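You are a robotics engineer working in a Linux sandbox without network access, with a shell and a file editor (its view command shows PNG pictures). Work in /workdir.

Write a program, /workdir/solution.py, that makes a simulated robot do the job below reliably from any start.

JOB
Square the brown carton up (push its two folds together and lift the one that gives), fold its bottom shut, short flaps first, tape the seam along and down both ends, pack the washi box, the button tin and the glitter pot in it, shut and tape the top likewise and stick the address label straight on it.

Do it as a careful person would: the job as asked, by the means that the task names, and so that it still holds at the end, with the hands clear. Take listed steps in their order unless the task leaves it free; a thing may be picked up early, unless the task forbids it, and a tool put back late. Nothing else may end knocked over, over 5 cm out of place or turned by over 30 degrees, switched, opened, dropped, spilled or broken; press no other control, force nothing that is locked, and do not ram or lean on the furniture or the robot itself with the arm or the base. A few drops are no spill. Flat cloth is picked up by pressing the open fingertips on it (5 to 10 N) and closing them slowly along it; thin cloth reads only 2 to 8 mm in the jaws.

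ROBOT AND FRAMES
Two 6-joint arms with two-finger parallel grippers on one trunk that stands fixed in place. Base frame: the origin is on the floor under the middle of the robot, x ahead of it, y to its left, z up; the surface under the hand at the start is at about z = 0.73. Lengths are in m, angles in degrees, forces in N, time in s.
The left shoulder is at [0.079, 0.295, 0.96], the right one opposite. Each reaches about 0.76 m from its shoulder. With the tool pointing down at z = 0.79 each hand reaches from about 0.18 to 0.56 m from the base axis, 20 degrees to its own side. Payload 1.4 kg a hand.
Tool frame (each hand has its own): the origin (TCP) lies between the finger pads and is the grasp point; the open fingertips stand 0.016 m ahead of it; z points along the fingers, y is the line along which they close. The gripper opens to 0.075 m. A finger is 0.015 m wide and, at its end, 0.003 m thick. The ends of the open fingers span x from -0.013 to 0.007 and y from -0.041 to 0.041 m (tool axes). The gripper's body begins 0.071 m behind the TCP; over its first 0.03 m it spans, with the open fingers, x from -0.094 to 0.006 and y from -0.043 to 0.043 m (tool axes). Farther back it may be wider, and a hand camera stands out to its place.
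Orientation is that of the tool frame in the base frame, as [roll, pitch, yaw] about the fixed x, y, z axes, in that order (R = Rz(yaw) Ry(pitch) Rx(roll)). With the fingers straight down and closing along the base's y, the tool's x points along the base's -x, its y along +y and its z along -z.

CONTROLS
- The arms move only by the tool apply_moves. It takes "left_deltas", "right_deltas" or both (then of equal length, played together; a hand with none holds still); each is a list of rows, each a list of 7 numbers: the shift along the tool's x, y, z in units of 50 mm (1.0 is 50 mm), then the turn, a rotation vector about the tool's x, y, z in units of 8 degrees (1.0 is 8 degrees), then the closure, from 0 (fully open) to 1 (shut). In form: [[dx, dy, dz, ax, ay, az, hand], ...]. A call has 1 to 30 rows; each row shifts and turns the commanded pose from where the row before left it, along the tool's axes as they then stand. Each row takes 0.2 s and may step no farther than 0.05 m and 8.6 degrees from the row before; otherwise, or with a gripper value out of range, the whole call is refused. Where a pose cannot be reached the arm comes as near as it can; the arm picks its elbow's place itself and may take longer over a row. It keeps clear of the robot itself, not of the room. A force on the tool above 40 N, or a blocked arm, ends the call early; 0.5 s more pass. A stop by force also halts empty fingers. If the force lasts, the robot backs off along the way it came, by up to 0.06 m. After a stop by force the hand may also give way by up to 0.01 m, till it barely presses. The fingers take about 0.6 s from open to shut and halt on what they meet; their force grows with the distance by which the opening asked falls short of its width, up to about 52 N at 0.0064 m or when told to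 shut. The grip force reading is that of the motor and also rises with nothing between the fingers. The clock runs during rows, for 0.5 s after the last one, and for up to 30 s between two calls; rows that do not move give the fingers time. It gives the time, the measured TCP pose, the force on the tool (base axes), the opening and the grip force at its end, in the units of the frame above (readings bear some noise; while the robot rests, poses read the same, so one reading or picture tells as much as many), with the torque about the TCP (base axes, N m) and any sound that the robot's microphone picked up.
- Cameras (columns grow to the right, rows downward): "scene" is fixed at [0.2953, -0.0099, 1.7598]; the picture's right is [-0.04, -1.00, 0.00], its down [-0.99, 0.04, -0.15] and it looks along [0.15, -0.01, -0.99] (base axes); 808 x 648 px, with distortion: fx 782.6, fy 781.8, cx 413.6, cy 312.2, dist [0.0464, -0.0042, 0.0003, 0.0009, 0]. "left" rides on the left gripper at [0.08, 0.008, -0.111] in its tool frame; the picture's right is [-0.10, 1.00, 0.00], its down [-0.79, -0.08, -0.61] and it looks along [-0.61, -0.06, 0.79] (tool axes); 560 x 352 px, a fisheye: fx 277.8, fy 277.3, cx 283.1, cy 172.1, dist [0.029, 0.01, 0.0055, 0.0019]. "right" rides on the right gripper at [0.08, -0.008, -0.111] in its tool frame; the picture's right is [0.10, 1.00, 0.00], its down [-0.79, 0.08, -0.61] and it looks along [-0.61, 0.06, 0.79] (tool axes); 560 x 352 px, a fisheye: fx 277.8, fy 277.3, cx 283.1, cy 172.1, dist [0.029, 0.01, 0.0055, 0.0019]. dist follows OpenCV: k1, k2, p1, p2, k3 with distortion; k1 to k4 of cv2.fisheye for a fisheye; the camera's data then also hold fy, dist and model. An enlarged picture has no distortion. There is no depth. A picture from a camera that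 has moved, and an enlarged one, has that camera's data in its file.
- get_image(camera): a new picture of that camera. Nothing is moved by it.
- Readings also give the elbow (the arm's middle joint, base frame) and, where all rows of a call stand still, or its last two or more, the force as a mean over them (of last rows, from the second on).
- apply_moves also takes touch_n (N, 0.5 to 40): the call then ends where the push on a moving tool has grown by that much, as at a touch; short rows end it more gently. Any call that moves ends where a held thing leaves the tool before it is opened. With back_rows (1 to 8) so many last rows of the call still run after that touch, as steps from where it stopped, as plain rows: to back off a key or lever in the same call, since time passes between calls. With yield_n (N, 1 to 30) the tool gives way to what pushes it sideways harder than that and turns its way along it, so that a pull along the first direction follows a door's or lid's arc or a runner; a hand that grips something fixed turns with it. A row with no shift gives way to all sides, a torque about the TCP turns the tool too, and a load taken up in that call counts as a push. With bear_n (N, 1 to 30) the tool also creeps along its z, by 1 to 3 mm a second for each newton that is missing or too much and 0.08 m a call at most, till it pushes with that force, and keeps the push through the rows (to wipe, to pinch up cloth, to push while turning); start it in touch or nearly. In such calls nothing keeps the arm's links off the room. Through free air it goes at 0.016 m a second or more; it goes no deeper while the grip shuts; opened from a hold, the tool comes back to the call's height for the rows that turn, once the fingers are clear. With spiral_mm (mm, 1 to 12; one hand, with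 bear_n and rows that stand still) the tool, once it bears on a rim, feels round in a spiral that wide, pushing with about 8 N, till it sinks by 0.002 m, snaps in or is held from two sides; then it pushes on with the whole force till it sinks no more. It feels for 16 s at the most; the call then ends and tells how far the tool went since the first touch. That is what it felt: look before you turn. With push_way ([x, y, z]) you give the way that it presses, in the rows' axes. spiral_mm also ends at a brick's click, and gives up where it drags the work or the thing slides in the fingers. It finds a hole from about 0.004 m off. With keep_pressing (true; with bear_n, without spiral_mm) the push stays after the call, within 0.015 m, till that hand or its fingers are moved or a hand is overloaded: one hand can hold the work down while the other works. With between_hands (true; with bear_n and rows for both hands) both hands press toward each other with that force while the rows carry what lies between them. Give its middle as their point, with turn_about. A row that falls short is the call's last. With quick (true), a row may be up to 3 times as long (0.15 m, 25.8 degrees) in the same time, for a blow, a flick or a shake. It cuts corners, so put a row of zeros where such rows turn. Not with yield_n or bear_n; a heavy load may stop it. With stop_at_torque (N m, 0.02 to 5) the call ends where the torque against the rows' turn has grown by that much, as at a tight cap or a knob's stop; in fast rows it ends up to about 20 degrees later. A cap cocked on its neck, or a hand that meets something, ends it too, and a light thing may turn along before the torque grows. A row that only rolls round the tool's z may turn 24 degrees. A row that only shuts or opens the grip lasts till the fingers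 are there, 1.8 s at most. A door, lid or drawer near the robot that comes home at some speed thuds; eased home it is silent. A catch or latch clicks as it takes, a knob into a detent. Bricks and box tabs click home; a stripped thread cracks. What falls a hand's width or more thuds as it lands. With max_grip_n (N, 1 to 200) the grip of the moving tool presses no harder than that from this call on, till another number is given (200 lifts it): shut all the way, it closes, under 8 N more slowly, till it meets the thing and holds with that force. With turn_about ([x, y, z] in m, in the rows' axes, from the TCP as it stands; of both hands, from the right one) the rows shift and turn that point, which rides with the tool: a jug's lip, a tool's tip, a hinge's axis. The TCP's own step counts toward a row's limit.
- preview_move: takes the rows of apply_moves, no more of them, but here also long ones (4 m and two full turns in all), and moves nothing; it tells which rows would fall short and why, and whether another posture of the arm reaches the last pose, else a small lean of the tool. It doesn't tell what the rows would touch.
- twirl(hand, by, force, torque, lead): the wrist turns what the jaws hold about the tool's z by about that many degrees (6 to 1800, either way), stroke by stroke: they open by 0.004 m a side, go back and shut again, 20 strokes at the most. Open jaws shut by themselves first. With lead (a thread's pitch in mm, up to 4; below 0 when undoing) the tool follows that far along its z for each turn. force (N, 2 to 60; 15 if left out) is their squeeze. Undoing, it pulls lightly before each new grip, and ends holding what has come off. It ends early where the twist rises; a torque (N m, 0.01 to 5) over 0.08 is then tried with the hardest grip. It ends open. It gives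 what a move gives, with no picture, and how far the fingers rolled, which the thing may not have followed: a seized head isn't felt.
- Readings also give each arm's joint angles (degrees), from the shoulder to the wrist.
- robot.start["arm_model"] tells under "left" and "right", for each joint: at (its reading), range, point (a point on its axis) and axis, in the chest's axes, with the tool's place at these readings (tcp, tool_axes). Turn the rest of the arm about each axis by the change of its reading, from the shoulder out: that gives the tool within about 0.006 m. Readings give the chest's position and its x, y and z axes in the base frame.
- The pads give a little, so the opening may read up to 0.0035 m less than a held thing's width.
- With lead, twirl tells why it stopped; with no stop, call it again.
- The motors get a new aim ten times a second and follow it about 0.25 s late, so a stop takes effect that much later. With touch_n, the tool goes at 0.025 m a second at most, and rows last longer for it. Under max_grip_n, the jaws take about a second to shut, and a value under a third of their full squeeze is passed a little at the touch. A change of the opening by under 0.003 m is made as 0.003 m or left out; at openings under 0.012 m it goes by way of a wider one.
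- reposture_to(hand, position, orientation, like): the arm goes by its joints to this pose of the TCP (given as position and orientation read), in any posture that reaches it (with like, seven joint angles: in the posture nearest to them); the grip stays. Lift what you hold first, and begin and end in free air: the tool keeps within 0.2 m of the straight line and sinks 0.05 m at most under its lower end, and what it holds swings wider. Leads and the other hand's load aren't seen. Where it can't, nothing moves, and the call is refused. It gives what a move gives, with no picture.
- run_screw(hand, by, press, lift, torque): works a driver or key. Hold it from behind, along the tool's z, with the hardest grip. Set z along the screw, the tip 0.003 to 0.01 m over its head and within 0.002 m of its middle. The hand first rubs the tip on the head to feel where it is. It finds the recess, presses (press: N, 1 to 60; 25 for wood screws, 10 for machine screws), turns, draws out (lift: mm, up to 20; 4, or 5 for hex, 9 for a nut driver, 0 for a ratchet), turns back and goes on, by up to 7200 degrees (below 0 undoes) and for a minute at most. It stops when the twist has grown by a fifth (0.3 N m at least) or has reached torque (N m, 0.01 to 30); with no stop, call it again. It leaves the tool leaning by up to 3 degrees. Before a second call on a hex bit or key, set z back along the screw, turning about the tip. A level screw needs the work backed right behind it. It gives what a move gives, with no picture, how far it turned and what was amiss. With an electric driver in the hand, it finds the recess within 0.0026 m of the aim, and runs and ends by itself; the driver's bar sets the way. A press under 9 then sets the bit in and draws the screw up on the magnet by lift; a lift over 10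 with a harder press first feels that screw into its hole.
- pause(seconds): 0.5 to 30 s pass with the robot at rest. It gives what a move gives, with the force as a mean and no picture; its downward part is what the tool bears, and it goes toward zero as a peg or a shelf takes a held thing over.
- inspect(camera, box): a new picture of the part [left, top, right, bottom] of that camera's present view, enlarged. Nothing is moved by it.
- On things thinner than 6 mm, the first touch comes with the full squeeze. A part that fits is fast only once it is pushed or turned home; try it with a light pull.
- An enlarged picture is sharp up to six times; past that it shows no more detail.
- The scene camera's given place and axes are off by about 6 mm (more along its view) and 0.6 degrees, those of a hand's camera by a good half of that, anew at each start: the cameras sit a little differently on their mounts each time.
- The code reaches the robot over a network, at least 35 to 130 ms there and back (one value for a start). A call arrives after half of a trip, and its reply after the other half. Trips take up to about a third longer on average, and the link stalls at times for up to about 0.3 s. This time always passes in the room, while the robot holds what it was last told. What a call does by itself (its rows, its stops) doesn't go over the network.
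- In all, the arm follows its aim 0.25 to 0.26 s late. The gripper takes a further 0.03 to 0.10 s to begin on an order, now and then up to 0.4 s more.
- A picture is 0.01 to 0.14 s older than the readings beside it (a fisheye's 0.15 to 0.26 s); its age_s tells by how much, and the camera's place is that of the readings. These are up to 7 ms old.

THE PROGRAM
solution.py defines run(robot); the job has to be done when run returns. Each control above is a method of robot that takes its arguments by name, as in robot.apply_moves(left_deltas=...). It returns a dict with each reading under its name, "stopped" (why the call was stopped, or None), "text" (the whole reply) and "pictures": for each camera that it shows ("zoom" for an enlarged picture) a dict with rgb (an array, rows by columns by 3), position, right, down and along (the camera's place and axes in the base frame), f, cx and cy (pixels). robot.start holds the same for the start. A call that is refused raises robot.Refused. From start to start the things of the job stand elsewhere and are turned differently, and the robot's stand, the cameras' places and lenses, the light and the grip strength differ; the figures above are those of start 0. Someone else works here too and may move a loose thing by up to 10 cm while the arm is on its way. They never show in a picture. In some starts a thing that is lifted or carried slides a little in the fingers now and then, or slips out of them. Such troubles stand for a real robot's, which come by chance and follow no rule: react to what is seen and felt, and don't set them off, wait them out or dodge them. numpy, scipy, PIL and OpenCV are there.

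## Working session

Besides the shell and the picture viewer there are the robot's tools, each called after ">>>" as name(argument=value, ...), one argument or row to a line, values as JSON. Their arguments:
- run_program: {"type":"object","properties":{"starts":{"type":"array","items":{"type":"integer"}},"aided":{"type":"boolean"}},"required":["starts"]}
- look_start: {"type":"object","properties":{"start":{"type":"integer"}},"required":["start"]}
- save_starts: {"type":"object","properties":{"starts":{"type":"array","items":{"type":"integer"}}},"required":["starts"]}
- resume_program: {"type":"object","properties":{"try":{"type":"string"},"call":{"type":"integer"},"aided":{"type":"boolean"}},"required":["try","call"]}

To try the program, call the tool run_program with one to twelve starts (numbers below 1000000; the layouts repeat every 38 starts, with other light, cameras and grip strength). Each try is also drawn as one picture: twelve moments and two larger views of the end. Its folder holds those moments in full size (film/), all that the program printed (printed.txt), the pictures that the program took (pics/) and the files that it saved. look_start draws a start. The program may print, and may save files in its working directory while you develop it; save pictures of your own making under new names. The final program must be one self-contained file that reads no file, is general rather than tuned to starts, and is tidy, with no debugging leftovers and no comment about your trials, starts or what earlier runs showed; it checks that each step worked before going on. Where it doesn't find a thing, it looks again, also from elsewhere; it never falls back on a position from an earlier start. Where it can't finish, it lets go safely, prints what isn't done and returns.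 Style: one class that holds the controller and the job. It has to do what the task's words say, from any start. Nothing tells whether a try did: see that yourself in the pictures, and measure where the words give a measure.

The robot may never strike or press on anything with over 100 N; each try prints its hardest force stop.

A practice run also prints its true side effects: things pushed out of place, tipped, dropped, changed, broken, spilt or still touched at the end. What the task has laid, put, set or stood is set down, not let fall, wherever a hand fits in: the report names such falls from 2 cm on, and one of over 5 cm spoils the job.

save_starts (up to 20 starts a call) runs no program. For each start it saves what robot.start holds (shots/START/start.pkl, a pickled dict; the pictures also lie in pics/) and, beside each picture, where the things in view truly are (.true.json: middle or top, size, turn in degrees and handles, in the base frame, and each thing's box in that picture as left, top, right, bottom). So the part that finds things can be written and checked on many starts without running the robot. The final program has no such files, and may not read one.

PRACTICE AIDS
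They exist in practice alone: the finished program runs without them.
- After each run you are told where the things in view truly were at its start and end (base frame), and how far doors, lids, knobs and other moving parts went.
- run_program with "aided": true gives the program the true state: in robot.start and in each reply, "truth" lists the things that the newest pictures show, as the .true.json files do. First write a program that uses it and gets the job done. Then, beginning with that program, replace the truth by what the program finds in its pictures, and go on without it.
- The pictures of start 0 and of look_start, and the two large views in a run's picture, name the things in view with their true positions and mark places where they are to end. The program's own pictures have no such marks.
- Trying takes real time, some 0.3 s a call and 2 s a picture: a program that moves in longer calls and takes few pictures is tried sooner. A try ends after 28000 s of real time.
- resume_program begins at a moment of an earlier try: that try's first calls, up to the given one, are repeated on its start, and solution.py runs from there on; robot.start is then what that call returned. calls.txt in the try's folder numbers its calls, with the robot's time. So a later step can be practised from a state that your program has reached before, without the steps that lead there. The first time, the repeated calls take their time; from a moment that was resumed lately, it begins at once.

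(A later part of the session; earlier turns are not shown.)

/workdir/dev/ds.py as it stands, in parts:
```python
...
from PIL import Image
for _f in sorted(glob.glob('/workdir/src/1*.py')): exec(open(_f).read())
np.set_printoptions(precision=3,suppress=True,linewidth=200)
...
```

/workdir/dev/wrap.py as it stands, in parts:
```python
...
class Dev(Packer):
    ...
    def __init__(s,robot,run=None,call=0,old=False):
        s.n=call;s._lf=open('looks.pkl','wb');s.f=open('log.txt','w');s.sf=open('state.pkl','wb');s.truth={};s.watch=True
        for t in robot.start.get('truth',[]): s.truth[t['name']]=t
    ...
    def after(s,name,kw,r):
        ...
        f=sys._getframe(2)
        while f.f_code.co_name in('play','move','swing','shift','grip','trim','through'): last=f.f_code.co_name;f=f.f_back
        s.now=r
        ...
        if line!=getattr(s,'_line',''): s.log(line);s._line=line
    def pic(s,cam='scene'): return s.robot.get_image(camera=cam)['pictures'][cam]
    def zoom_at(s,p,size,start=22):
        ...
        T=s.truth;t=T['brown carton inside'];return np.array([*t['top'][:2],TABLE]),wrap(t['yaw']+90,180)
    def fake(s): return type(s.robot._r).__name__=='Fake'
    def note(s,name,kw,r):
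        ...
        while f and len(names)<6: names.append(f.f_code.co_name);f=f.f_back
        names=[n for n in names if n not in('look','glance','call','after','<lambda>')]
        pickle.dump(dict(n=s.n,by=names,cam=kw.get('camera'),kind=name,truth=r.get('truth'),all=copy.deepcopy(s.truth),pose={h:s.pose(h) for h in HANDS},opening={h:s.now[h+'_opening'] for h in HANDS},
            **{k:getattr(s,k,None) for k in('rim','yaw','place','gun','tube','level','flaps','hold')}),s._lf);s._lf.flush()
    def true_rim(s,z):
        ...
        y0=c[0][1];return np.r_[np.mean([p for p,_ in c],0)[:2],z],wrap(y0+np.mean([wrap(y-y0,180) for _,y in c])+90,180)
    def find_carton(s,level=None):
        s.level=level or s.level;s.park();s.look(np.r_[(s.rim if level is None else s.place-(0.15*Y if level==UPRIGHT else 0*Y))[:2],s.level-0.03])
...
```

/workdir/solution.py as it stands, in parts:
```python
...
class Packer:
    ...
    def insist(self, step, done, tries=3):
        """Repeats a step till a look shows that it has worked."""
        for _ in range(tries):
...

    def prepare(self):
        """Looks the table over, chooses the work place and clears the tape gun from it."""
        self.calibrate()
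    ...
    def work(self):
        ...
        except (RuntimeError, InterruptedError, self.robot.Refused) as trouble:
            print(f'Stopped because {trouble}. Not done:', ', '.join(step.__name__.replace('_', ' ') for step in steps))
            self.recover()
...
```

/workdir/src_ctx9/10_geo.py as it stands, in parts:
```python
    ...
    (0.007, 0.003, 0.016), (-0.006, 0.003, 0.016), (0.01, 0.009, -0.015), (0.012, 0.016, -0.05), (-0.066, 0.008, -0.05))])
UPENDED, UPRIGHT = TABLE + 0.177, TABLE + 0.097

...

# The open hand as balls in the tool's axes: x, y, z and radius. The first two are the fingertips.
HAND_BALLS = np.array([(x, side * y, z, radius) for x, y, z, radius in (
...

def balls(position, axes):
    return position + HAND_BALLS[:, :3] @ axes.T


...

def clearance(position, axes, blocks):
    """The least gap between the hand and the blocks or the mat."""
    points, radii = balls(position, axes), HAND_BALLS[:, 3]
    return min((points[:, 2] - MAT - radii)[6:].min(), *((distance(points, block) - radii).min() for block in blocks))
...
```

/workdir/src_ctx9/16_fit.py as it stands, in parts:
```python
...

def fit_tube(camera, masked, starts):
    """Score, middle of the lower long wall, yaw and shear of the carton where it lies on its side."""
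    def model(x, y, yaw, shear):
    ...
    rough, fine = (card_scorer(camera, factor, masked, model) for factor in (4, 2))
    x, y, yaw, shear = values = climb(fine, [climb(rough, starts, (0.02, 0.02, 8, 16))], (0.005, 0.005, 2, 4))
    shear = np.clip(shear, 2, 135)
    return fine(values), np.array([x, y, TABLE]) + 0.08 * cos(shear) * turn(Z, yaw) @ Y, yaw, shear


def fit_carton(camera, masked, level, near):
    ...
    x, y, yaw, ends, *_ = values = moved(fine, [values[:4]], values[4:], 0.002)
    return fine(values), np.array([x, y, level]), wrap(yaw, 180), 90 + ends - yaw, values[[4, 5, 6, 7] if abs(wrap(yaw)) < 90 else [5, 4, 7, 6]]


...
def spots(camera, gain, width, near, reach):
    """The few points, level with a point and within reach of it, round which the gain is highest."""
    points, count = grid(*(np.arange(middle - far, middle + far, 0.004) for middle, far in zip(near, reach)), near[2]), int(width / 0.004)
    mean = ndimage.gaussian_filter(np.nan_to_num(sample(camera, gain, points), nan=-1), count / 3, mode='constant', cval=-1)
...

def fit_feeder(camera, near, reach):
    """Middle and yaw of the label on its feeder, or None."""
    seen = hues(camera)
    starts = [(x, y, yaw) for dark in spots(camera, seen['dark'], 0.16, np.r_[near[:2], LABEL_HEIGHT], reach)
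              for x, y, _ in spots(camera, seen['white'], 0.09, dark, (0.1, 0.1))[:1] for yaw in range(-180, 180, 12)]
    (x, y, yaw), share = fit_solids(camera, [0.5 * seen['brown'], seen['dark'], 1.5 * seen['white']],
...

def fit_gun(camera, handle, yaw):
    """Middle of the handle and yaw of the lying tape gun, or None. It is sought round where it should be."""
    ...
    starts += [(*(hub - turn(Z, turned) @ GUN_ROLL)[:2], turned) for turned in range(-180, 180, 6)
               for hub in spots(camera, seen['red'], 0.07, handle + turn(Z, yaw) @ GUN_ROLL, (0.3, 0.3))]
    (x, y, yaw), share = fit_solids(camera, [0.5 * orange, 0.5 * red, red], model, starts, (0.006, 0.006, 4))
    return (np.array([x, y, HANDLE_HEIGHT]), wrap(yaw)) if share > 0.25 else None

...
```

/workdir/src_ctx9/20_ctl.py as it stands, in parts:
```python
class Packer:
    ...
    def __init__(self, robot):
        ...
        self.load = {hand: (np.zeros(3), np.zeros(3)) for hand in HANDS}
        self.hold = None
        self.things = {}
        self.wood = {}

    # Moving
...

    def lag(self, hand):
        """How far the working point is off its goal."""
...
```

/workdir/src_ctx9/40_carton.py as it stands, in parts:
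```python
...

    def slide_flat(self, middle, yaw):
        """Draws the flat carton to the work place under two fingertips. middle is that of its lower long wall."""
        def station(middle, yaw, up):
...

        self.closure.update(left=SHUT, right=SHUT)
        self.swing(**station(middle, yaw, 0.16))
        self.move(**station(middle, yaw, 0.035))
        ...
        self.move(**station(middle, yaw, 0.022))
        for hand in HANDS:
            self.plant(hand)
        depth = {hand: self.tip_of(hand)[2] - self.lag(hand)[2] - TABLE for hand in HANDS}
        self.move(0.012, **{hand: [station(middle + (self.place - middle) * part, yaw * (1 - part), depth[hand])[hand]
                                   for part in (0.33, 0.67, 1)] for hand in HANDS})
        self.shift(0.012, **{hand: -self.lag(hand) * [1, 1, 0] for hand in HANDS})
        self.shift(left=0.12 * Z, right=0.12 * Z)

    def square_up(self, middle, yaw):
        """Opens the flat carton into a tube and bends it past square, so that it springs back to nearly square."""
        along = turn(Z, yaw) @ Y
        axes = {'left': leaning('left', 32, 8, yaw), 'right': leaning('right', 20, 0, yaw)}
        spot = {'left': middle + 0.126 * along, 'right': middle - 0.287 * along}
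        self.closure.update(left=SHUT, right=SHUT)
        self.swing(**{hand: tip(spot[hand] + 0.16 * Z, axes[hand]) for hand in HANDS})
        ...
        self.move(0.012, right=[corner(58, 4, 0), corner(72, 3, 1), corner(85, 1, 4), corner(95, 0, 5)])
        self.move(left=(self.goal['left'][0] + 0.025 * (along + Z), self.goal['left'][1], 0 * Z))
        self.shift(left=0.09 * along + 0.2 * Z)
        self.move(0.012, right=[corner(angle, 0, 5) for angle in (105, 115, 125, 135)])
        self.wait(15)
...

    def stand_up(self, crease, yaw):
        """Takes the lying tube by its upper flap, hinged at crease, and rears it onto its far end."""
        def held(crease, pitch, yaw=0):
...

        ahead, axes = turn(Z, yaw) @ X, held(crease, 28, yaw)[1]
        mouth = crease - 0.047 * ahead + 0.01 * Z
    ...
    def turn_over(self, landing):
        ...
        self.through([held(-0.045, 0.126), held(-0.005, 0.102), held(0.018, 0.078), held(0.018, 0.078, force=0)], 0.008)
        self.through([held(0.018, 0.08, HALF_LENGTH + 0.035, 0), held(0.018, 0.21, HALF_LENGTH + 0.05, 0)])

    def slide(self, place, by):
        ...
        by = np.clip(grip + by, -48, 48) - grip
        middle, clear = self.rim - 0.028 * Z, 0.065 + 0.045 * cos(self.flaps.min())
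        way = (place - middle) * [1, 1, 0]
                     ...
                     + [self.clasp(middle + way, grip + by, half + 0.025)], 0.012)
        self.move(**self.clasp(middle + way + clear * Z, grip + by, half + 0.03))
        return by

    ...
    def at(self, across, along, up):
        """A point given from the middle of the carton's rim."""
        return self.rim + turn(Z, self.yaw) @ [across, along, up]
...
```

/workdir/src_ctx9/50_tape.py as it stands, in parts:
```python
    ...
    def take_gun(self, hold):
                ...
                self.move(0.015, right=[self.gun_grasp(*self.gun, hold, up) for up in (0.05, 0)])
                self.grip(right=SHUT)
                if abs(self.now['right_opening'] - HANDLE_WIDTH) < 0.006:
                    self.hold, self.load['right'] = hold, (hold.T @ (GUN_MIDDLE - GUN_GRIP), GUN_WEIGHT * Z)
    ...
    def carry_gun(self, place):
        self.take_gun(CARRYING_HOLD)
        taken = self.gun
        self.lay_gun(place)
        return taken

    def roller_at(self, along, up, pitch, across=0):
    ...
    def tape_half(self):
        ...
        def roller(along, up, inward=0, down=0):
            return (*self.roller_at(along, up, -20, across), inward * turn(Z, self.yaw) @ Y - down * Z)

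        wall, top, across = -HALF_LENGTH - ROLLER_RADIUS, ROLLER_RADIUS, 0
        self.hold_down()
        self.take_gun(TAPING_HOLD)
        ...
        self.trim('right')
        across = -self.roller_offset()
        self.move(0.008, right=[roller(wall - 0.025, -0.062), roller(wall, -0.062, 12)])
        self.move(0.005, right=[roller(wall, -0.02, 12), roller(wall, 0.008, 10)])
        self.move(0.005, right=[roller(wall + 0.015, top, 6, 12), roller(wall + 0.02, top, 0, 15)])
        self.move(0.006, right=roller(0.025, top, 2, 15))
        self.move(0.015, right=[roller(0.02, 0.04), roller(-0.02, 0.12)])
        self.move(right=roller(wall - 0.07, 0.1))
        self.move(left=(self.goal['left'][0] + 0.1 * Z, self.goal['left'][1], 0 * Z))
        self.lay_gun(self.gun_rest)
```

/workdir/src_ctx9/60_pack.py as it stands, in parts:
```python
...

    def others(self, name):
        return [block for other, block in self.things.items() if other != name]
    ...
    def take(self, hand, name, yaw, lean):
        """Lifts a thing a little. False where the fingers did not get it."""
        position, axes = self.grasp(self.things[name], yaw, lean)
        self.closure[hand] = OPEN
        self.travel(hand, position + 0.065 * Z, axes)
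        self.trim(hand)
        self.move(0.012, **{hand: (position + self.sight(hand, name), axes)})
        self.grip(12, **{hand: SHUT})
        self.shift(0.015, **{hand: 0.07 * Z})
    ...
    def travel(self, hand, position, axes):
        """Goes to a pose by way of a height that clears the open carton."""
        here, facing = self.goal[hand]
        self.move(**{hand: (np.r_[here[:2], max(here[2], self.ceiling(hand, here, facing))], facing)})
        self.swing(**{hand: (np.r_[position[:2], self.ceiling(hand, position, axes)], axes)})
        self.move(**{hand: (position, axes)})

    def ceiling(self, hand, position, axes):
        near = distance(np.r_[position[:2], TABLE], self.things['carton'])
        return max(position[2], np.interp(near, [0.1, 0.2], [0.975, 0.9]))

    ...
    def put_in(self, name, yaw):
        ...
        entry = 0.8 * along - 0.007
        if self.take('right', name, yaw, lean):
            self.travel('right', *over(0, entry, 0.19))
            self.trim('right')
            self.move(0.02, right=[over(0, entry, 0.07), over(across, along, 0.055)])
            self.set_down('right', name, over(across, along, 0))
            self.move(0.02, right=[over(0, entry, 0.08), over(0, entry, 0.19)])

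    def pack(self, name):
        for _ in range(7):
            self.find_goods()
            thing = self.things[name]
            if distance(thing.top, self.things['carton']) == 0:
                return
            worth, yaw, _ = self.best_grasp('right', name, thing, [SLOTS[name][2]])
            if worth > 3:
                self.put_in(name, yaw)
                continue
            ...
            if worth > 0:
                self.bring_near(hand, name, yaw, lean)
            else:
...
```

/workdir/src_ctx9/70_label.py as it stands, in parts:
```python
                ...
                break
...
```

View /workdir/tmp/m.png

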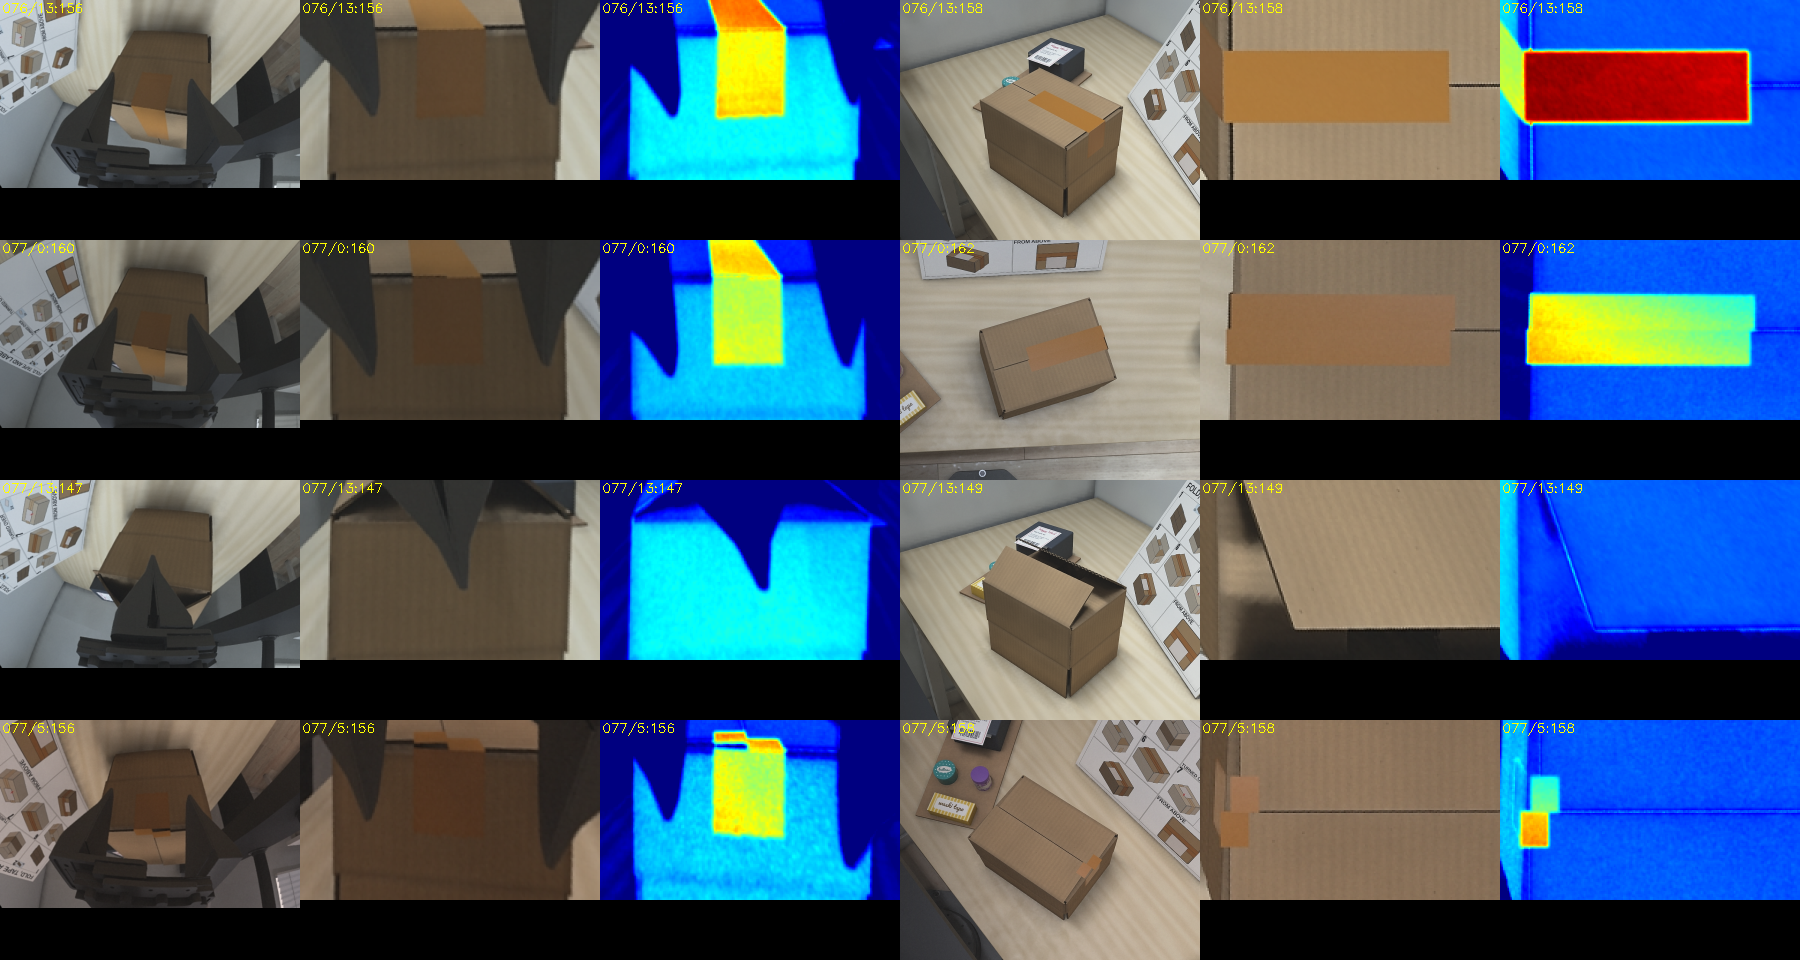

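```bash
cd /workdir && cat > src/30_see.py <<'E'

    # Looking

    def develop(self, name, picture):
        """Adds to a picture its tints, as they differ from that of the table."""
        camera = dict(picture, **{key: np.array(picture[key], float) for key in ('position', 'right', 'down', 'along')})
        camera['position'] -= self.eye_error * (name == 'scene')
        if name not in self.wood:
            self.wood[name] = table_tint(camera)
        return dict(camera, tints=tints(camera['rgb']) - self.wood[name])

    def look(self, point=None, size=0.55):
        """A picture of the scene camera, enlarged round a point where one is given."""
        if point is None:
            return self.develop('scene', self.robot.get_image(camera='scene')['pictures']['scene'])
        half = self.eye['f'] * size / 2 / np.linalg.norm(point - self.eye['position']) * np.array([1, 0.85])
        corner = np.clip(project(self.eye, point) - half, 0, np.maximum(self.eye['size'] - 2 * half, 0))
        box = np.r_[corner, np.minimum(corner + 2 * half, self.eye['size'])].astype(int).tolist()
        return self.develop('scene', self.robot.inspect(camera='scene', box=box)['pictures']['zoom'])

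    def glance(self, hand):
        return self.develop(hand, self.robot.get_image(camera=hand)['pictures'][hand])

    def peek(self, hand, target, eye):
        """A picture of a hand's camera, taken from a point toward a target."""
        lens = axes_from([-0.61, -0.06 * SIDE[hand], 0.79], Z)
        turns = [turn(target - eye, roll) @ axes_from(target - eye, X) @ lens.T for roll in range(0, 360, 15)]
        poses = [(eye - axes @ [0.08, 0.008 * SIDE[hand], -0.111], axes) for axes in turns]
        self.closure[hand] = OPEN
        self.travel(hand, *max(poses, key=lambda pose: min(margin(hand, *pose), 700 * clearance(*pose, self.others()))))
        return self.glance(hand)

    def views(self, point):
        """Pictures of a place from one side after the other."""
        self.park()
        yield self.look(point, 0.7)
        hand = HANDS[int(point[1] < 0)]
        base = np.array([0.06, 0.3 * SIDE[hand], point[2]])
        for aside in (0, -12, 12):
            reach = min(np.linalg.norm(point - base) - 0.05, 0.42)
            camera = self.peek(hand, point, base + turn(Z, aside) @ unit(point - base) * reach + 0.33 * Z)
            self.park()
            yield camera

    def search(self, name, fit, point):
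        """What a fit finds in the first picture that shows a thing near a point."""
        for camera in self.views(point):
            found = fit(camera, point)
            if found:
                return found
        raise RuntimeError(f'the {name} was not found')

    def survey(self):
        """Learns the table's colour in each camera, and finds the table's edge, the wall and the leaflet."""
        for hand in HANDS:
            self.develop(hand, self.robot.start['pictures'][hand])
        self.park()
        camera = self.look()
        self.eye = dict(camera, rgb=None, tints=None, size=np.array(camera['rgb'].shape[1::-1]))
        self.edge, self.things['wall'], self.things['leaflet'] = find_room(camera)

    def calibrate(self):
        """Finds how far the scene camera is off, by where it shows the fingertips in front of the flat carton."""
        errors = []
        for hand, along, heights in (('left', 0.06, (0.2, 0.11)), ('right', -0.2, (0.11, 0.2))):
            self.closure[hand] = SHUT
            ray = unit(self.eye['position'] - self.at(-0.03, along, 0))
            for height in heights:
                point = self.at(-0.03, along, 0) + ray * height / ray[2]
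                poses = [tip(point, leaning(hand, lean, forward)) for lean in range(-45, 46, 15) for forward in (0, 15, 30)]
                self.swing(**{hand: max(poses, key=lambda pose: abs(pose[1][:, 1] @ ray) + min(margin(hand, *pose) - 8, 0))})
                shift = fit_fingers(shrunk(self.look(point, 0.2), 2), *self.pose(hand))
                errors.append(shift - ray * shift[2] / ray[2])
            self.park(hand)
        self.eye_error = np.mean(errors, axis=0)

    def find_carton(self, *levels):
        """Looks how the carton is placed. levels tell how it may be: LYING, UPENDED or UPRIGHT. Returns the picture."""
        self.park()
        masked = [cuboid(*feeder_parts(*self.label)[0]._replace(size=(0.2, 0.35, 0)))]
        for _ in range(3):
            near = self.things['carton'].top
            camera = self.look(np.r_[near[:2], TABLE + 0.09], 0.6)
            fits = {level: fit_tube(camera, masked, near) if level == LYING else fit_carton(camera, masked, level, near)
                    for level in levels or [self.level]}
            self.level = max(fits, key=lambda level: fits[level][0])
            _, self.middle, self.yaw, self.shear, self.flaps = fits[self.level]
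            self.things['carton'] = carton_block(self.middle, self.yaw, self.shear, self.flaps)
            if np.linalg.norm((self.things['carton'].top - near)[:2]) < 0.07:
                break
        return camera

    def expect_carton(self, place):
        self.things['carton'] = self.things['carton']._replace(top=np.r_[place[:2], self.things['carton'].top[2]])

    def find_label(self):
        self.label = self.search('label', fit_feeder, self.label[0])
        self.things['feeder'] = Block(self.label[0] + 0.014 * turn(Z, self.label[1]) @ Y, self.label[1], (0.12, 0.142, 0.075))

    def find_thing(self, name):
        self.things[name] = self.search(name, lambda camera, near: fit_thing(camera, name, near, 0.25), self.things[name].top)

    def find_gun(self):
        self.closure['right'] = OPEN
        for x, y in ((0.33, -0.53), (0.3, -0.68), (0.42, -0.45)):
            self.swing(right=tip([x, y, 1.0], DOWN))
            if self.sight_gun():
                return
        raise RuntimeError('the tape gun was not found')

    def sight_gun(self):
        seen = fit_gun(self.glance('right'), *self.gun)
        self.gun = seen or self.gun
        return bool(seen)
E
python3 - <<'E'
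import re
def sub(f,a,b,n=1):
    s=open('/workdir/src/'+f).read();assert a in s,(f,a);open('/workdir/src/'+f,'w').write(s.replace(a,b) if n==0 else s.replace(a,b,n))
for f in('40_carton.py','70_label.py'): sub(f,'self.rim','self.middle',0)
sub('10_geo.py','UPENDED, UPRIGHT = TABLE + 0.177, TABLE + 0.097','LYING, UPENDED, UPRIGHT = TABLE, TABLE + 0.177, TABLE + 0.097')
sub('10_geo.py','''def balls(position, axes):
    return position + HAND_BALLS[:, :3] @ axes.T
''','''def balls(position, axes, closure=OPEN):
    centres = HAND_BALLS[:, :3].copy()
    centres[:8, 1] *= 1 - 0.9 * closure
    return position + centres @ axes.T
''')
sub('10_geo.py','''def clearance(position, axes, blocks):''','''def clearance(position, axes, blocks, closure=OPEN):''')
sub('10_geo.py','points, radii = balls(position, axes), HAND','points, radii = balls(position, axes, closure), HAND')
sub('10_geo.py','The first two are the fingertips.','The first eight are the fingers.')
sub('16_fit.py','''def fit_tube(camera, masked, starts):
    """Score, middle of the lower long wall, yaw and shear of the carton where it lies on its side."""''','''def fit_tube(camera, masked, near):
    """Score, middle of the lower long wall, yaw, shear and flap angles of the carton where it lies on its side."""''')
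sub('16_fit.py','''    x, y, yaw, shear = values = climb(fine, [climb(rough, starts''','''    starts = [(*(near + shift)[:2], yaw, shear) for shift in (0, *0.09 * CIRCLE[::2]) for yaw in (-25, 0, 25) for shear in (2, 90)]
    x, y, yaw, shear = values = climb(fine, [climb(rough, starts''')
sub('16_fit.py','turn(Z, yaw) @ Y, yaw, shear\n','turn(Z, yaw) @ Y, yaw, shear, np.zeros(4)\n')
sub('16_fit.py','''    return fine(values), np.array([x, y, level]), wrap(yaw, 180), 90 + ends - yaw, values[[4, 5, 6, 7] if abs(wrap(yaw)) < 90 else [5, 4, 7, 6]]
''','''    flaps = values[[4, 5, 6, 7] if abs(wrap(yaw)) < 90 else [5, 4, 7, 6]]
    return fine(values), np.array([x, y, level + 0.004 * (flaps[2:].min() > 30)]), wrap(yaw, 180), 90 + ends - yaw, flaps


def carton_block(middle, yaw, shear, flaps):
    if middle[2] > LYING:
        return Block(middle + FLAP * cos(flaps.min()) * Z, yaw, (2 * HALF_WIDTH + 0.01, 2 * HALF_LENGTH + 0.01, WALL))
    wall = 0.16 * (sin(shear) * Z - cos(shear) * turn(Z, yaw) @ Y)
    return Block(middle + wall * [0.5, 0.5, 1], yaw, (WALL + 2 * FLAP, 2 * HALF_LENGTH + 0.16 * abs(cos(shear)), wall[2]))


def tape_cover(camera, points):
    """Which points of a grid show tape: it is warmer in colour than the card in the same column."""
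    warmth = sample(camera, camera['tints'], points)[..., :2].sum(axis=-1)
    return warmth > np.percentile(warmth, 20, axis=0) + 0.1
''')
sub('16_fit.py','''grid(*(np.arange(middle - far, middle + far, 0.004) for middle, far in zip(near, reach)), near[2])''','''near + grid(*[np.arange(-reach, reach, 0.004)] * 2, 0)''')
sub('16_fit.py','def fit_feeder(camera, near, reach):','def fit_feeder(camera, near):')
sub('16_fit.py','np.r_[near[:2], LABEL_HEIGHT], reach)','near, 0.27)')
sub('16_fit.py','dark, (0.1, 0.1))','dark, 0.1)')
sub('16_fit.py','GUN_ROLL, (0.3, 0.3))','GUN_ROLL, 0.3)')
sub('16_fit.py','if share > 0.25 else','if share > 0.17 else')
sub('20_ctl.py','''        self.hold = None
        self.things = {}
        self.wood = {}
''','''        self.hold = self.gun_home = None
        self.things, self.wood = {}, {}
        self.eye_error, self.drift = np.zeros(3), 0
''')
# carton
sub('40_carton.py','''        for hand in HANDS:
            self.plant(hand)
        depth = {hand: self.tip_of(hand)[2] - self.lag(hand)[2] - TABLE for hand in HANDS}
        self.move(0.012, **{hand: [station(middle + (self.place - middle) * part, yaw * (1 - part), depth[hand])[hand]
                                   for part in (0.33, 0.67, 1)] for hand in HANDS})
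        self.shift(0.012, **{hand: -self.lag(hand) * [1, 1, 0] for hand in HANDS})
        self.shift(left=0.12 * Z, right=0.12 * Z)
''','''        depth = {hand: self.plant(hand) - TABLE for hand in HANDS}
        self.move(0.012, **{hand: [(*station(middle + (self.place - middle) * part, yaw * (1 - part), depth[hand])[hand], -9 * Z)
                                   for part in (0, 0.33, 0.67, 1)] for hand in HANDS})
        self.shift(0.012, **{hand: -self.lag(hand) * [1, 1, 0] for hand in HANDS})
        self.lift(0.12, *HANDS)
''')
sub('20_ctl.py','''    def lag(self, hand):''','''    def lift(self, height, *hands):
        """Ends the hands' push and raises them."""
        self.push.update({hand: np.zeros(3) for hand in hands})
        self.shift(**{hand: height * Z for hand in hands})

    def lag(self, hand):''')
sub('40_carton.py','''    def slide_flat(self, middle, yaw):
        """Draws the flat carton to the work place under two fingertips. middle is that of its lower long wall."""''','''    def slide_flat(self):
        """Draws the flat carton to the work place under two fingertips."""''')
sub('40_carton.py','''        self.closure.update(left=SHUT, right=SHUT)
        self.swing(**station(middle, yaw, 0.16))''','''        middle, yaw = self.middle, self.yaw
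        self.closure.update(left=SHUT, right=SHUT)
        self.swing(**station(middle, yaw, 0.16))''')
sub('40_carton.py','def square_up(self, middle, yaw):','def square_up(self):')
sub('40_carton.py','''        along = turn(Z, yaw) @ Y
        axes = {'left': leaning('left', 32, 8, yaw), 'right': leaning('right', 20, 0, yaw)}
        spot = {'left': middle + 0.126 * along, 'right': middle - 0.287 * along}
''','''        def worth(axes):
            pose = tip(spot['left'], axes)
            return min(margin('left', *pose), 500 * clearance(*pose, self.others('carton'), SHUT), 14) + axes[:, 2] @ usual[:, 2]

        yaw, along = self.yaw, turn(Z, self.yaw) @ Y
        spot, usual = {'left': self.at(0, 0.126, 0), 'right': self.at(0, -0.287, 0)}, leaning('left', 32, 8, yaw)
        axes = {'left': max((leaning('left', lean, forward, yaw) for lean in range(0, 33, 8) for forward in range(0, 33, 8)), key=worth),
                'right': leaning('right', 20, 0, yaw)}
''')
sub('40_carton.py','''        self.move(left=(self.goal['left'][0] + 0.025 * (along + Z), self.goal['left'][1], 0 * Z))
        self.shift(left=0.09 * along + 0.2 * Z)
''','''        self.move(left=[(self.goal['left'][0] + by, axes['left'], 0 * Z) for by in (0.02 * along + 0.03 * Z, 0.03 * along + 0.1 * Z, 0.115 * along + 0.225 * Z)])
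''')
sub('40_carton.py','''    def stand_up(self, crease, yaw):
        """Takes the lying tube by its upper flap, hinged at crease, and rears it onto its far end."""''','''    def stand_up(self):
        """Takes the lying tube by its upper flap and rears it onto its far end."""''')
sub('40_carton.py','''        ahead, axes = turn(Z, yaw) @ X, held''','''        crease, yaw = self.at(-WALL / 2, -0.16 * cos(self.shear), 0.16 * sin(self.shear) + 0.004), self.yaw
        ahead, axes = turn(Z, yaw) @ X, held''')
sub('40_carton.py','''        self.through([held(0.018, 0.08, HALF''','''        self.expect_carton(landing)
        self.through([held(0.018, 0.08, HALF''')
sub('40_carton.py','''        self.move(**self.clasp(middle + way + clear * Z, grip + by, half + 0.03))
''','''        self.expect_carton(place)
        self.move(**self.clasp(middle + way + clear * Z, grip + by, half + 0.03))
''')
sub('40_carton.py','''the middle of the carton's rim."""''','''the middle of the carton's rim, or of its lower wall while it lies."""''')
# tape
sub('50_tape.py','''                self.grip(right=SHUT)
''','''                self.gun_home = self.gun_home or self.gun
                self.grip(right=SHUT)
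''')
sub('50_tape.py','''        self.take_gun(CARRYING_HOLD)
        taken = self.gun
        self.lay_gun(place)
        return taken
''','''        def carry():
            self.take_gun(CARRYING_HOLD)
            self.lay_gun(place)

        def there():
            if not self.sight_gun():
                self.find_gun()
            return np.linalg.norm(self.gun[0] - place[0]) < 0.025 and abs(wrap(self.gun[1] - place[1])) < 10

        self.insist('moving the tape gun', carry, there)
''')
sub('50_tape.py','''            return (*self.roller_at(along, up, -20, across), inward * turn(Z, self.yaw) @ Y - down * Z)

        wall, top, across = -HALF_LENGTH - ROLLER_RADIUS, ROLLER_RADIUS, 0
''','''            return (*self.roller_at(along, up, -20, -self.drift), inward * seam - down * Z)

        wall, top, seam = -HALF_LENGTH - ROLLER_RADIUS, ROLLER_RADIUS, turn(Z, self.yaw) @ Y
''')
sub('50_tape.py','''        across = -self.roller_offset()
''','')
sub('50_tape.py','''        self.move(0.005, right=[roller(wall, -0.02, 12), roller(wall, 0.008, 10)])
        self.move(0.005, right=[roller(wall + 0.015, top, 6, 12), roller(wall + 0.02, top, 0, 15)])
''','''        self.move(0.005, right=roller(wall, -0.02, 12))
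        given = self.lag('right') @ seam
        for up in np.arange(0.004, 0.036, 0.006):
            self.move(0.005, right=roller(wall, up, 10))
            if self.lag('right') @ seam > given + 0.015:
                break
        for inside in given + np.array([0.012, 0.024, 0.036]):
            self.move(0.005, right=[roller(wall + inside, top, 6, 12), roller(wall + inside + 0.004, top, 0, 15)])
            if self.lag('right')[2] > -0.015:
                break
            self.move(0.005, right=roller(wall, 0.03, 10))
''')
sub('50_tape.py','''        self.move(left=(self.goal['left'][0] + 0.1 * Z, self.goal['left'][1], 0 * Z))
        self.lay_gun(self.gun_rest)
''','''        self.lift(0.1, 'left')
        self.lay_gun(self.gun_rest)

    def half_taped(self):
        """Whether tape runs up the right end and along the shut seam to its middle."""
        across = np.linspace(-0.065, 0.065, 66)
        seam, top = abs(across) < 0.004, grid(across, np.linspace(0.015 - HALF_LENGTH, 0, 50), 0)
        wall = grid(across, np.linspace(-0.035, -0.012, 12), -HALF_LENGTH)[..., [0, 2, 1]]
        side = self.peek('right', self.at(0, -HALF_LENGTH, -0.01), self.at(-0.01, -HALF_LENGTH - 0.16, 0.11))
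        scene = self.find_carton()
        covers = [tape_cover(camera, self.middle + points @ turn(Z, self.yaw).T) for camera, points in ((side, wall), (side, top), (scene, top))]
        if covers[2].mean() > 0.2:
            self.drift += np.average(across, weights=covers[2].sum(axis=1)) / 2
        down, *along = (cover[seam].mean() for cover in covers)
        return down > 0.8 and max(along) > 0.9 and self.flaps[2:].min() > 70
''')
# pack
sub('60_pack.py','def others(self, name):','def others(self, name=None):')
sub('60_pack.py','''        position, axes = self.grasp(self.things[name], yaw, lean)
        self.closure[hand] = OPEN
        self.travel(hand, position + 0.065 * Z, axes)
        self.trim(hand)
        self.move(0.012, **{hand: (position + self.sight(hand, name), axes)})
''','''        thing = self.things[name]
        position, axes = self.grasp(thing, yaw, lean)
        self.closure[hand] = OPEN
        self.travel(hand, position + 0.065 * Z, axes)
        self.trim(hand)
        seen = fit_thing(self.glance(hand), name, thing.top, 0.05)
        if not seen or np.linalg.norm(seen.top - thing.top) > 0.025 or abs(wrap(seen.yaw - thing.yaw, 180)) > 12:
            return False
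        self.move(0.012, **{hand: [(position + seen.top - thing.top + up * Z, axes) for up in (0.045, 0)]})
''')
sub('60_pack.py','''        return max(position[2], np.interp(near, [0.1, 0.2], [0.975, 0.9]))''','''        return max(position[2], np.interp(near, [0.1, 0.2], [self.things['carton'].top[2] + 0.07, 0.9]), 0.9)''')
sub('60_pack.py','def ceiling(self, hand, position, axes):','def ceiling(self, position):')
sub('60_pack.py','''        here, facing = self.goal[hand]
        self.move(**{hand: (np.r_[here[:2], max(here[2], self.ceiling(hand, here, facing))], facing)})
        self.swing(**{hand: (np.r_[position[:2], self.ceiling(hand, position, axes)], axes)})
        self.move(**{hand: (position, axes)})
''','''        self.rise(hand)
        self.swing(**{hand: (np.r_[position[:2], self.ceiling(position)], axes)})
        if self.ceiling(position) > position[2]:
            self.move(**{hand: (position, axes)})

    def rise(self, hand):
        height = self.ceiling(self.goal[hand][0]) - self.goal[hand][0][2]
        if height > 0:
            self.lift(height, hand)
''')
s=open('/workdir/src/60_pack.py').read()
s=s[:s.index('    def pack(self')]+'''    def is_packed(self, name):
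        """Looks into the carton for a thing."""
        camera = self.peek('right', self.at(0, 0, -WALL), self.at(0, -0.03, 0.27))
        seen = fit_thing(camera, name, np.r_[self.middle[:2], FLOOR + GOODS[name][2]], HALF_LENGTH)
        return bool(seen) and distance(seen.top, self.things['carton']) == 0

    def advance(self, name):
        """Takes a thing one step toward the carton. True where that step has put it in."""
        thing = self.things[name]
        worth, yaw, _ = self.best_grasp('right', name, thing, [SLOTS[name][2]])
        if worth > 3:
            return self.put_in(name, yaw)
        (worth, yaw, lean), hand = max((self.best_grasp(hand, name, thing, range(20, 45, 6)), hand) for hand in HANDS)
        if worth > 0:
            self.bring_near(hand, name, yaw, lean)
        else:
            self.draw_near(name)
        return False

    def pack(self, name):
        for _ in range(9):
            self.find_carton()
            self.find_goods()
            try:
                inside = self.advance(name)
            except InterruptedError:
                inside = True
                self.recover()
            for hand in HANDS:
                self.rise(hand)
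            if inside and self.is_packed(name):
                del self.things[name]
                return
        raise RuntimeError(f'the {name} is not in the carton')
'''
s=s.replace('''        if self.take('right', name, yaw, lean):
            self.travel('right', *over(0, entry, 0.19))
            self.trim('right')
            self.move(0.02, right=[over(0, entry, 0.07), over(across, along, 0.055)])
            self.set_down('right', name, over(across, along, 0))
            self.move(0.02, right=[over(0, entry, 0.08), over(0, entry, 0.19)])
''','''        if not self.take('right', name, yaw, lean):
            return False
        self.travel('right', *over(0, entry, 0.19))
        self.trim('right')
        self.move(0.02, right=[over(0, entry, 0.07), over(across, along, 0.055)])
        self.set_down('right', name, over(across, along, 0))
        self.move(0.02, right=[over(0, entry, 0.08), over(0, entry, 0.19)])
        return True
''')
open('/workdir/src/60_pack.py','w').write(s)
sub('70_label.py','''        poses = self.peeling(*self.find_label(), way, tilt)
''','''        self.find_label()
        poses = self.peeling(*self.label, way, tilt)
''')
sub('70_label.py','''        self.things['carton'] = Block(self.middle, self.yaw, (2 * HALF_WIDTH, 2 * HALF_LENGTH, WALL))
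        hand, way, tilt, place, yaw, flap = self.plan_label(*self.find_label())
''','''        self.find_label()
        hand, way, tilt, place, yaw, flap = self.plan_label(*self.label)
''')
sub('70_label.py','''            seen, turned = self.sight_label(middle, yaw)
''','''            seen, turned = fit_label(self.look(middle, 0.3), middle, yaw) or (middle, yaw)
''')
sub('16_fit.py','''def fit_gun(''','''def fit_label(camera, middle, yaw):
    """Middle and yaw of the label on the carton, or None. It is sought round where it should be."""
    seen = hues(camera)
    starts = [(*(middle + shift)[:2], yaw + by) for shift in (0, *0.02 * CIRCLE[::3]) for by in (-12, 0, 12)]
    (x, y, yaw), share = fit_solids(camera, [np.maximum(seen['white'], seen['hidden'])],
                                    lambda x, y, yaw: [cuboid([x, y, middle[2]], yaw, LABEL)], starts, (0.006, 0.006, 5))
    return (np.array([x, y, middle[2]]), yaw) if share > 0.25 else None


def fit_gun(''')
E
cat > src/80_job.py <<'E'

    # The job

    def recover(self):
        """Draws the hands back after a stop, and puts down the tape gun where it is still held."""
        for _ in range(4):
            self.sag = {hand: (np.zeros(3), np.eye(3)) for hand in HANDS}
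            try:
                if self.hold is not None and self.now['right_opening'] > 0.01:
                    self.lift(0.08, *HANDS)
                    self.lay_gun(self.gun_rest)
                self.hold, self.pivot['right'], self.load['right'] = None, FINGERTIP * Z, (0 * Z, 0 * Z)
                self.lift(0.1, *HANDS)
                return self.park()
            except InterruptedError:
                continue

    def insist(self, what, step, done, tries=4):
        """Repeats a step till a look shows that it has worked."""
        for _ in range(tries):
            try:
                step()
            except InterruptedError:
                self.recover()
            if done():
                return
        raise RuntimeError(f'{what} did not work')

    def find_goods(self):
        """Looks where the feeder and the goods that are not yet packed are."""
        self.find_label()
        for name in GOODS.keys() & self.things.keys():
            self.find_thing(name)

    def prepare(self):
        """Looks the table over, chooses the work place and clears the tape gun from it."""
        self.survey()
        self.label = np.array([self.edge + 0.27, 0.2, LABEL_HEIGHT]), 0
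        self.find_label()
        mat = feeder_parts(*self.label)[0]
        self.things.update({name: Block(mat.top + size[2] * Z, 0, size) for name, size in GOODS.items()},
                           carton=Block(np.array([self.edge + 0.18, -0.24, TABLE]), 0, (0, 0, 0)))
        self.find_carton(LYING)
        self.calibrate()
        self.find_goods()
        nearest = min(self.things[name].top[1] - np.hypot(*self.things[name].size[:2]) / 2 for name in (*GOODS, 'feeder'))
        front = np.array([self.edge, np.clip(nearest - 0.19, -0.21, -0.15), TABLE])
        self.place = np.r_[np.clip(self.edge + min(0.2, distance(front, self.things['leaflet']) - 0.2), 0.405, 0.47), front[1:]]
        self.gun = self.gun_rest = np.array([np.clip(self.edge + 0.07, 0.3, 0.4), -0.65, HANDLE_HEIGHT]), 24
        self.find_gun()
        self.carry_gun(self.gun_rest)

    def work_on_carton(self, what, step, done, *levels):
        """Repeats a step till a look at the carton shows that it has worked."""
        self.insist(what, step, lambda: self.find_carton(*levels) and done())

    def open_carton(self):
        self.find_carton()
        self.work_on_carton('placing the flat carton', self.slide_flat, lambda: np.linalg.norm(self.middle - self.place) < 0.03 and abs(self.yaw) < 10)
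        self.work_on_carton('squaring the carton', self.square_up, lambda: self.shear > 70)
        self.work_on_carton('standing the carton up', self.stand_up, lambda: self.level == UPENDED, LYING, UPENDED)

    def fold(self):
        def short_flaps():
            if self.flaps[2:].max() > 3:
                self.spread_long_flaps()
                self.find_carton()
            if abs(self.yaw) > 25 or np.linalg.norm((self.middle - self.place)[:2]) > 0.05:
                self.arrange(self.place, -self.yaw)
            self.fold_short_flaps()

        self.work_on_carton('folding the short flaps', short_flaps, lambda: self.flaps[:2].min() > 45)
        self.work_on_carton('folding the long flaps', self.fold_long_flaps, lambda: self.flaps[2:].min() > 35)

    def tape(self):
        for by in (0, -180):
            self.arrange(self.place, wrap(HEADING - self.yaw, 180) + by)
            self.insist('taping', self.tape_half, self.half_taped)

    def close_bottom(self):
        self.fold()
        self.tape()

    def turn_carton_over(self):
        self.arrange(self.place, wrap(HEADING - self.yaw, 180))
        self.work_on_carton('turning the carton over', lambda: self.turn_over(np.array([self.place[0], -0.34, TABLE])),
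                            lambda: self.level == UPRIGHT, UPENDED, UPRIGHT)

    def pack_goods(self):
        for name in GOODS:
            if name in self.things:
                self.pack(name)

    def close_top(self):
        self.find_carton()
        self.arrange(self.place, wrap(HEADING - self.yaw, 180))
        self.fold()
        self.tape()

    def put_gun_back(self):
        self.find_carton()
        self.arrange(self.place, 0)
        self.carry_gun(self.gun_home)

    def work(self):
        steps = [self.prepare, self.open_carton, self.close_bottom, self.turn_carton_over, self.pack_goods, self.close_top,
                 self.stick_label, self.put_gun_back]
        try:
            while steps:
                steps[0]()
                steps.pop(0)
            self.park()
        except (RuntimeError, InterruptedError, self.robot.Refused) as trouble:
            print(f'Stopped because {trouble}. Not done:', ', '.join(step.__name__.replace('_', ' ') for step in steps))
            self.recover()
E
python3 - <<'E'
s=open('/workdir/dev/wrap.py').read()
a=s.index('    def pic(s');b=s.index('    def fake(s)');s=s[:a]+s[b:]
a=s.index('    def find_carton(s')
s=s[:a]+'''    def seen(s): return {t['name']:t for t in getattr(s,'_last',[])}
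    def find_carton(s,*levels):
        if s.fake():
            s.park();c=s.look();first=not hasattr(s,'level');s.level=levels[-1] if levels else s.level;t=s.truth.get('brown carton',{'centre':[.45,-.1],'yaw':-90})
            if s.level==LYING: s.middle,s.yaw=(np.r_[t['centre'][:2],TABLE],t['yaw']+90) if not hasattr(s,'_slid') else (s.place,0)
            else: s.middle=np.r_[(s.place if levels==(LYING,UPENDED) else s.things['carton'].top)[:2],s.level]
            s.shear=90;s.flaps=np.array([60,60,60,60.]) if hasattr(s,'_folded') else np.array([60,60,0,0.]);s.things['carton']=carton_block(s.middle,s.yaw,s.shear,s.flaps);return c
        c=Packer.find_carton(s,*levels);T=s.seen();e=''
        try:
            if s.level==LYING: t=T['brown carton'];m,y=np.array(t['centre']),t['yaw']+90
            else: m,y=s.true_rim(s.level)
            e=f'err {mm(s.middle-m)[:2]} {wrap(s.yaw-y,180):.1f}'
        except Exception: pass
        s.log('      carton',{LYING:'L',UPENDED:'B',UPRIGHT:'T'}[s.level],mm(s.middle)[:2],round(s.yaw),round(s.shear),s.flaps.astype(int),e);s.angles();return c
    def slide_flat(s): Packer.slide_flat(s);s._slid=1
    def fold_long_flaps(s): Packer.fold_long_flaps(s);s._folded=1
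    def turn_over(s,*a): Packer.turn_over(s,*a);s.__dict__.pop('_folded',0)
    def slide(s,place,by):
        a=Packer.slide(s,place,by)
        if s.fake(): s.yaw=wrap(s.yaw+a,180)
        return a
    def calibrate(s):
        Packer.calibrate(s);s.log('      eye',mm(s.eye_error),'edge',s.edge)
        if s.fake(): s.eye_error*=0
    def sight_gun(s):
        if s.fake(): s.gun=s.gun if s.gun_home else (np.r_[s.truth['red tape gun']['handles'][0][:2],HANDLE_HEIGHT],s.truth['red tape gun']['yaw']) if 'handles' in s.truth.get('red tape gun',{}) else (np.array([0.456,-0.455,0.759]),-21);return True
        r=Packer.sight_gun(s);t=s.seen().get('red tape gun',{})
        s.log('      gun',r,mm(s.gun[0])[:2],round(s.gun[1]),Q,*(('err',mm(s.gun[0]-t['handles'][0]),round(wrap(s.gun[1]-t['yaw']),1),t.get('tilt')) if 'handles' in t else ()));return r
    def half_taped(s):
        r=Packer.half_taped(s) or s.fake();s.log('      taped',r,mm(s.drift),COVER[-3:]);return r
    def find_label(s):
        if s.fake(): t=s.truth['address label'];s.search=lambda *a:(np.r_[t['centre'][:2],LABEL_HEIGHT],t['yaw'])
        Packer.find_label(s);t=s.seen().get('address label');s.log('      label',mm(s.label[0])[:2],round(s.label[1]),Q,*(('err',mm(s.label[0]-t['centre']),round(wrap(s.label[1]-t['yaw']),1)) if t else ()))
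    def find_thing(s,n):
        if s.fake():
            if not hasattr(s,'place'): t=s.truth[n];s.things[n]=Block(np.r_[t['centre'][:2],MAT+GOODS[n][2]],t['yaw'],GOODS[n])
        else: Packer.find_thing(s,n)
    def is_packed(s,n):
        r=Packer.is_packed(s,n) or s.fake();s.log('      packed',n,r);return r
    def draw_near(s,name):
        s.log('      draw near',name);Packer.draw_near(s,name)
        if s.fake(): print('draw',name);s.things[name]=s.things[name]._replace(top=s.tip_of('left')-0.05*Z)
    def plan_label(s,*a):
        r=Packer.plan_label(s,*a);s.log('      label plan',r)
        if s.fake(): print('label',r)
        return r
    def recover(s): s.log('      recover');Packer.recover(s)
    def go(s,*steps):
        try:
            for k in steps: getattr(s,k)() if isinstance(k,str) else k()
            s.park()
        except (RuntimeError,InterruptedError) as e: print('STOP',str(e)[:100]);s.recover()
    def onward(s,first):
        A='prepare open_carton close_bottom turn_carton_over pack_goods close_top stick_label put_gun_back'.split();return A[A.index(first):]
mm=lambda v:np.round(np.array(v)*1000).astype(int)
Q=0;COVER=[];ME=[]
def _wrap():
    g=globals();f0,f1,f2,f3=fit_solids,fit_thing,fit_label,tape_cover
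    def solids(*a): r=f0(*a);g['Q']=round(float(r[1]),2);return r
    def thing(c,n,near,reach):
        s=ME[0]
        if s.fake(): return s.things[n]
        b=f1(c,n,near,reach);t=s.seen().get(n);s.log('      thing',n[:6],c.get('model','scene')[:5],b and mm(b.top)[:2],Q,*(('err',b and mm(b.top-t['centre']-GOODS[n][2]/2*Z),b and n[0]=='w' and round(wrap(b.yaw-t['yaw'],180)) or '',t.get('tilt') or '') if t else ()));return b
    def label(c,m,y):
        s=ME[0]
        if s.fake(): return m,y
        r=f2(c,m,y);t=s.seen().get('address label');s.log('      LABEL',r and (mm(r[0]-m)[:2],round(r[1]-y,1)),Q,*(('true',mm(t['centre']-m),round(wrap(t['yaw']-y,180),1),t.get('tilt')) if t else ()));return r
    def cover(c,p): r=f3(c,p);COVER.append(round(float(r[31:35].mean()),2));return r
    g.update(fit_solids=solids,fit_thing=thing,fit_label=label,tape_cover=cover)
_wrap()
'''
s=s.replace("s.n=call;","s.n=call;ME[:]=[s];").replace("('rim','yaw','place','gun','tube','level','flaps','hold')})","('middle','yaw','place','gun','level','flaps','hold','wood','eye_error','label')},things={n:tuple(q) for n,q in s.things.items()})").replace("'trim','through'","'trim','through','lift'").replace("'after','<lambda>'","'after','<lambda>','views','search'")
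a=s.index("            if old:");b=s.index("                try:");s=s[:a]+"            if 1:\n"+s[b:]
open('/workdir/dev/wrap.py','w').write(s)
E
sed -i 's/(rim|tube|gun|roller|not|no gun|sight|draw|label|LABEL)/(carton|eye|gun|taped|thing|packed|recover|draw|label|LABEL)/' dev/sm
export OMP_NUM_THREADS=1; dev/mk2.sh < tmp/main.py
```

```text
eased call 45 right 6 [-24.  70.  14. 104.  72. -25.] 1.001
eased call 77 right 4 [ 23.  63.  14.  96.  93. -67.] 1.014
eased call 80 right 6 [ 24.  56.  14. 100.  95. -66.] 1.027
eased call 146 right 8 [  -2.   48.   26.  105.   74. -104.] 0.995
eased call 211 right 8 [  -2.   48.   26.  105.   74. -104.] 0.995
eased call 220 left 6 [43. 85. 14. 44. 72. 54.] 1.028
eased call 220 left 6 [43. 85. 14. 44. 72. 54.] 1.028
eased call 221 right 5 [-36.  83.  14.  98.  51. -36.] 1.036
eased call 221 right 19 [-37.  70.  14. 112.  51. -38.] 1.114
eased call 230 left 6 [51. 63. 14. 85. 97. 20.] 1.035
eased call 237 left 6 [51. 63. 14. 85. 97. 20.] 1.035
eased call 284 right 6 [-12.  42.  54.  94.  72.  61.] 0.939
eased call 305 left 8 [ 48.  63.  14.  79.  69. -38.] 1.052
eased call 312 left 8 [ 48.  63.  14.  79.  69. -38.] 1.052
eased call 335 right 10 [-36.  73.  14. 102.  45. -32.] 1.058
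label ('left', (0, 0, -1), 10, array([ 0.47, -0.15,  0.73]), np.float64(210.0), 1)
dry ok 515 calls 1127 s
```

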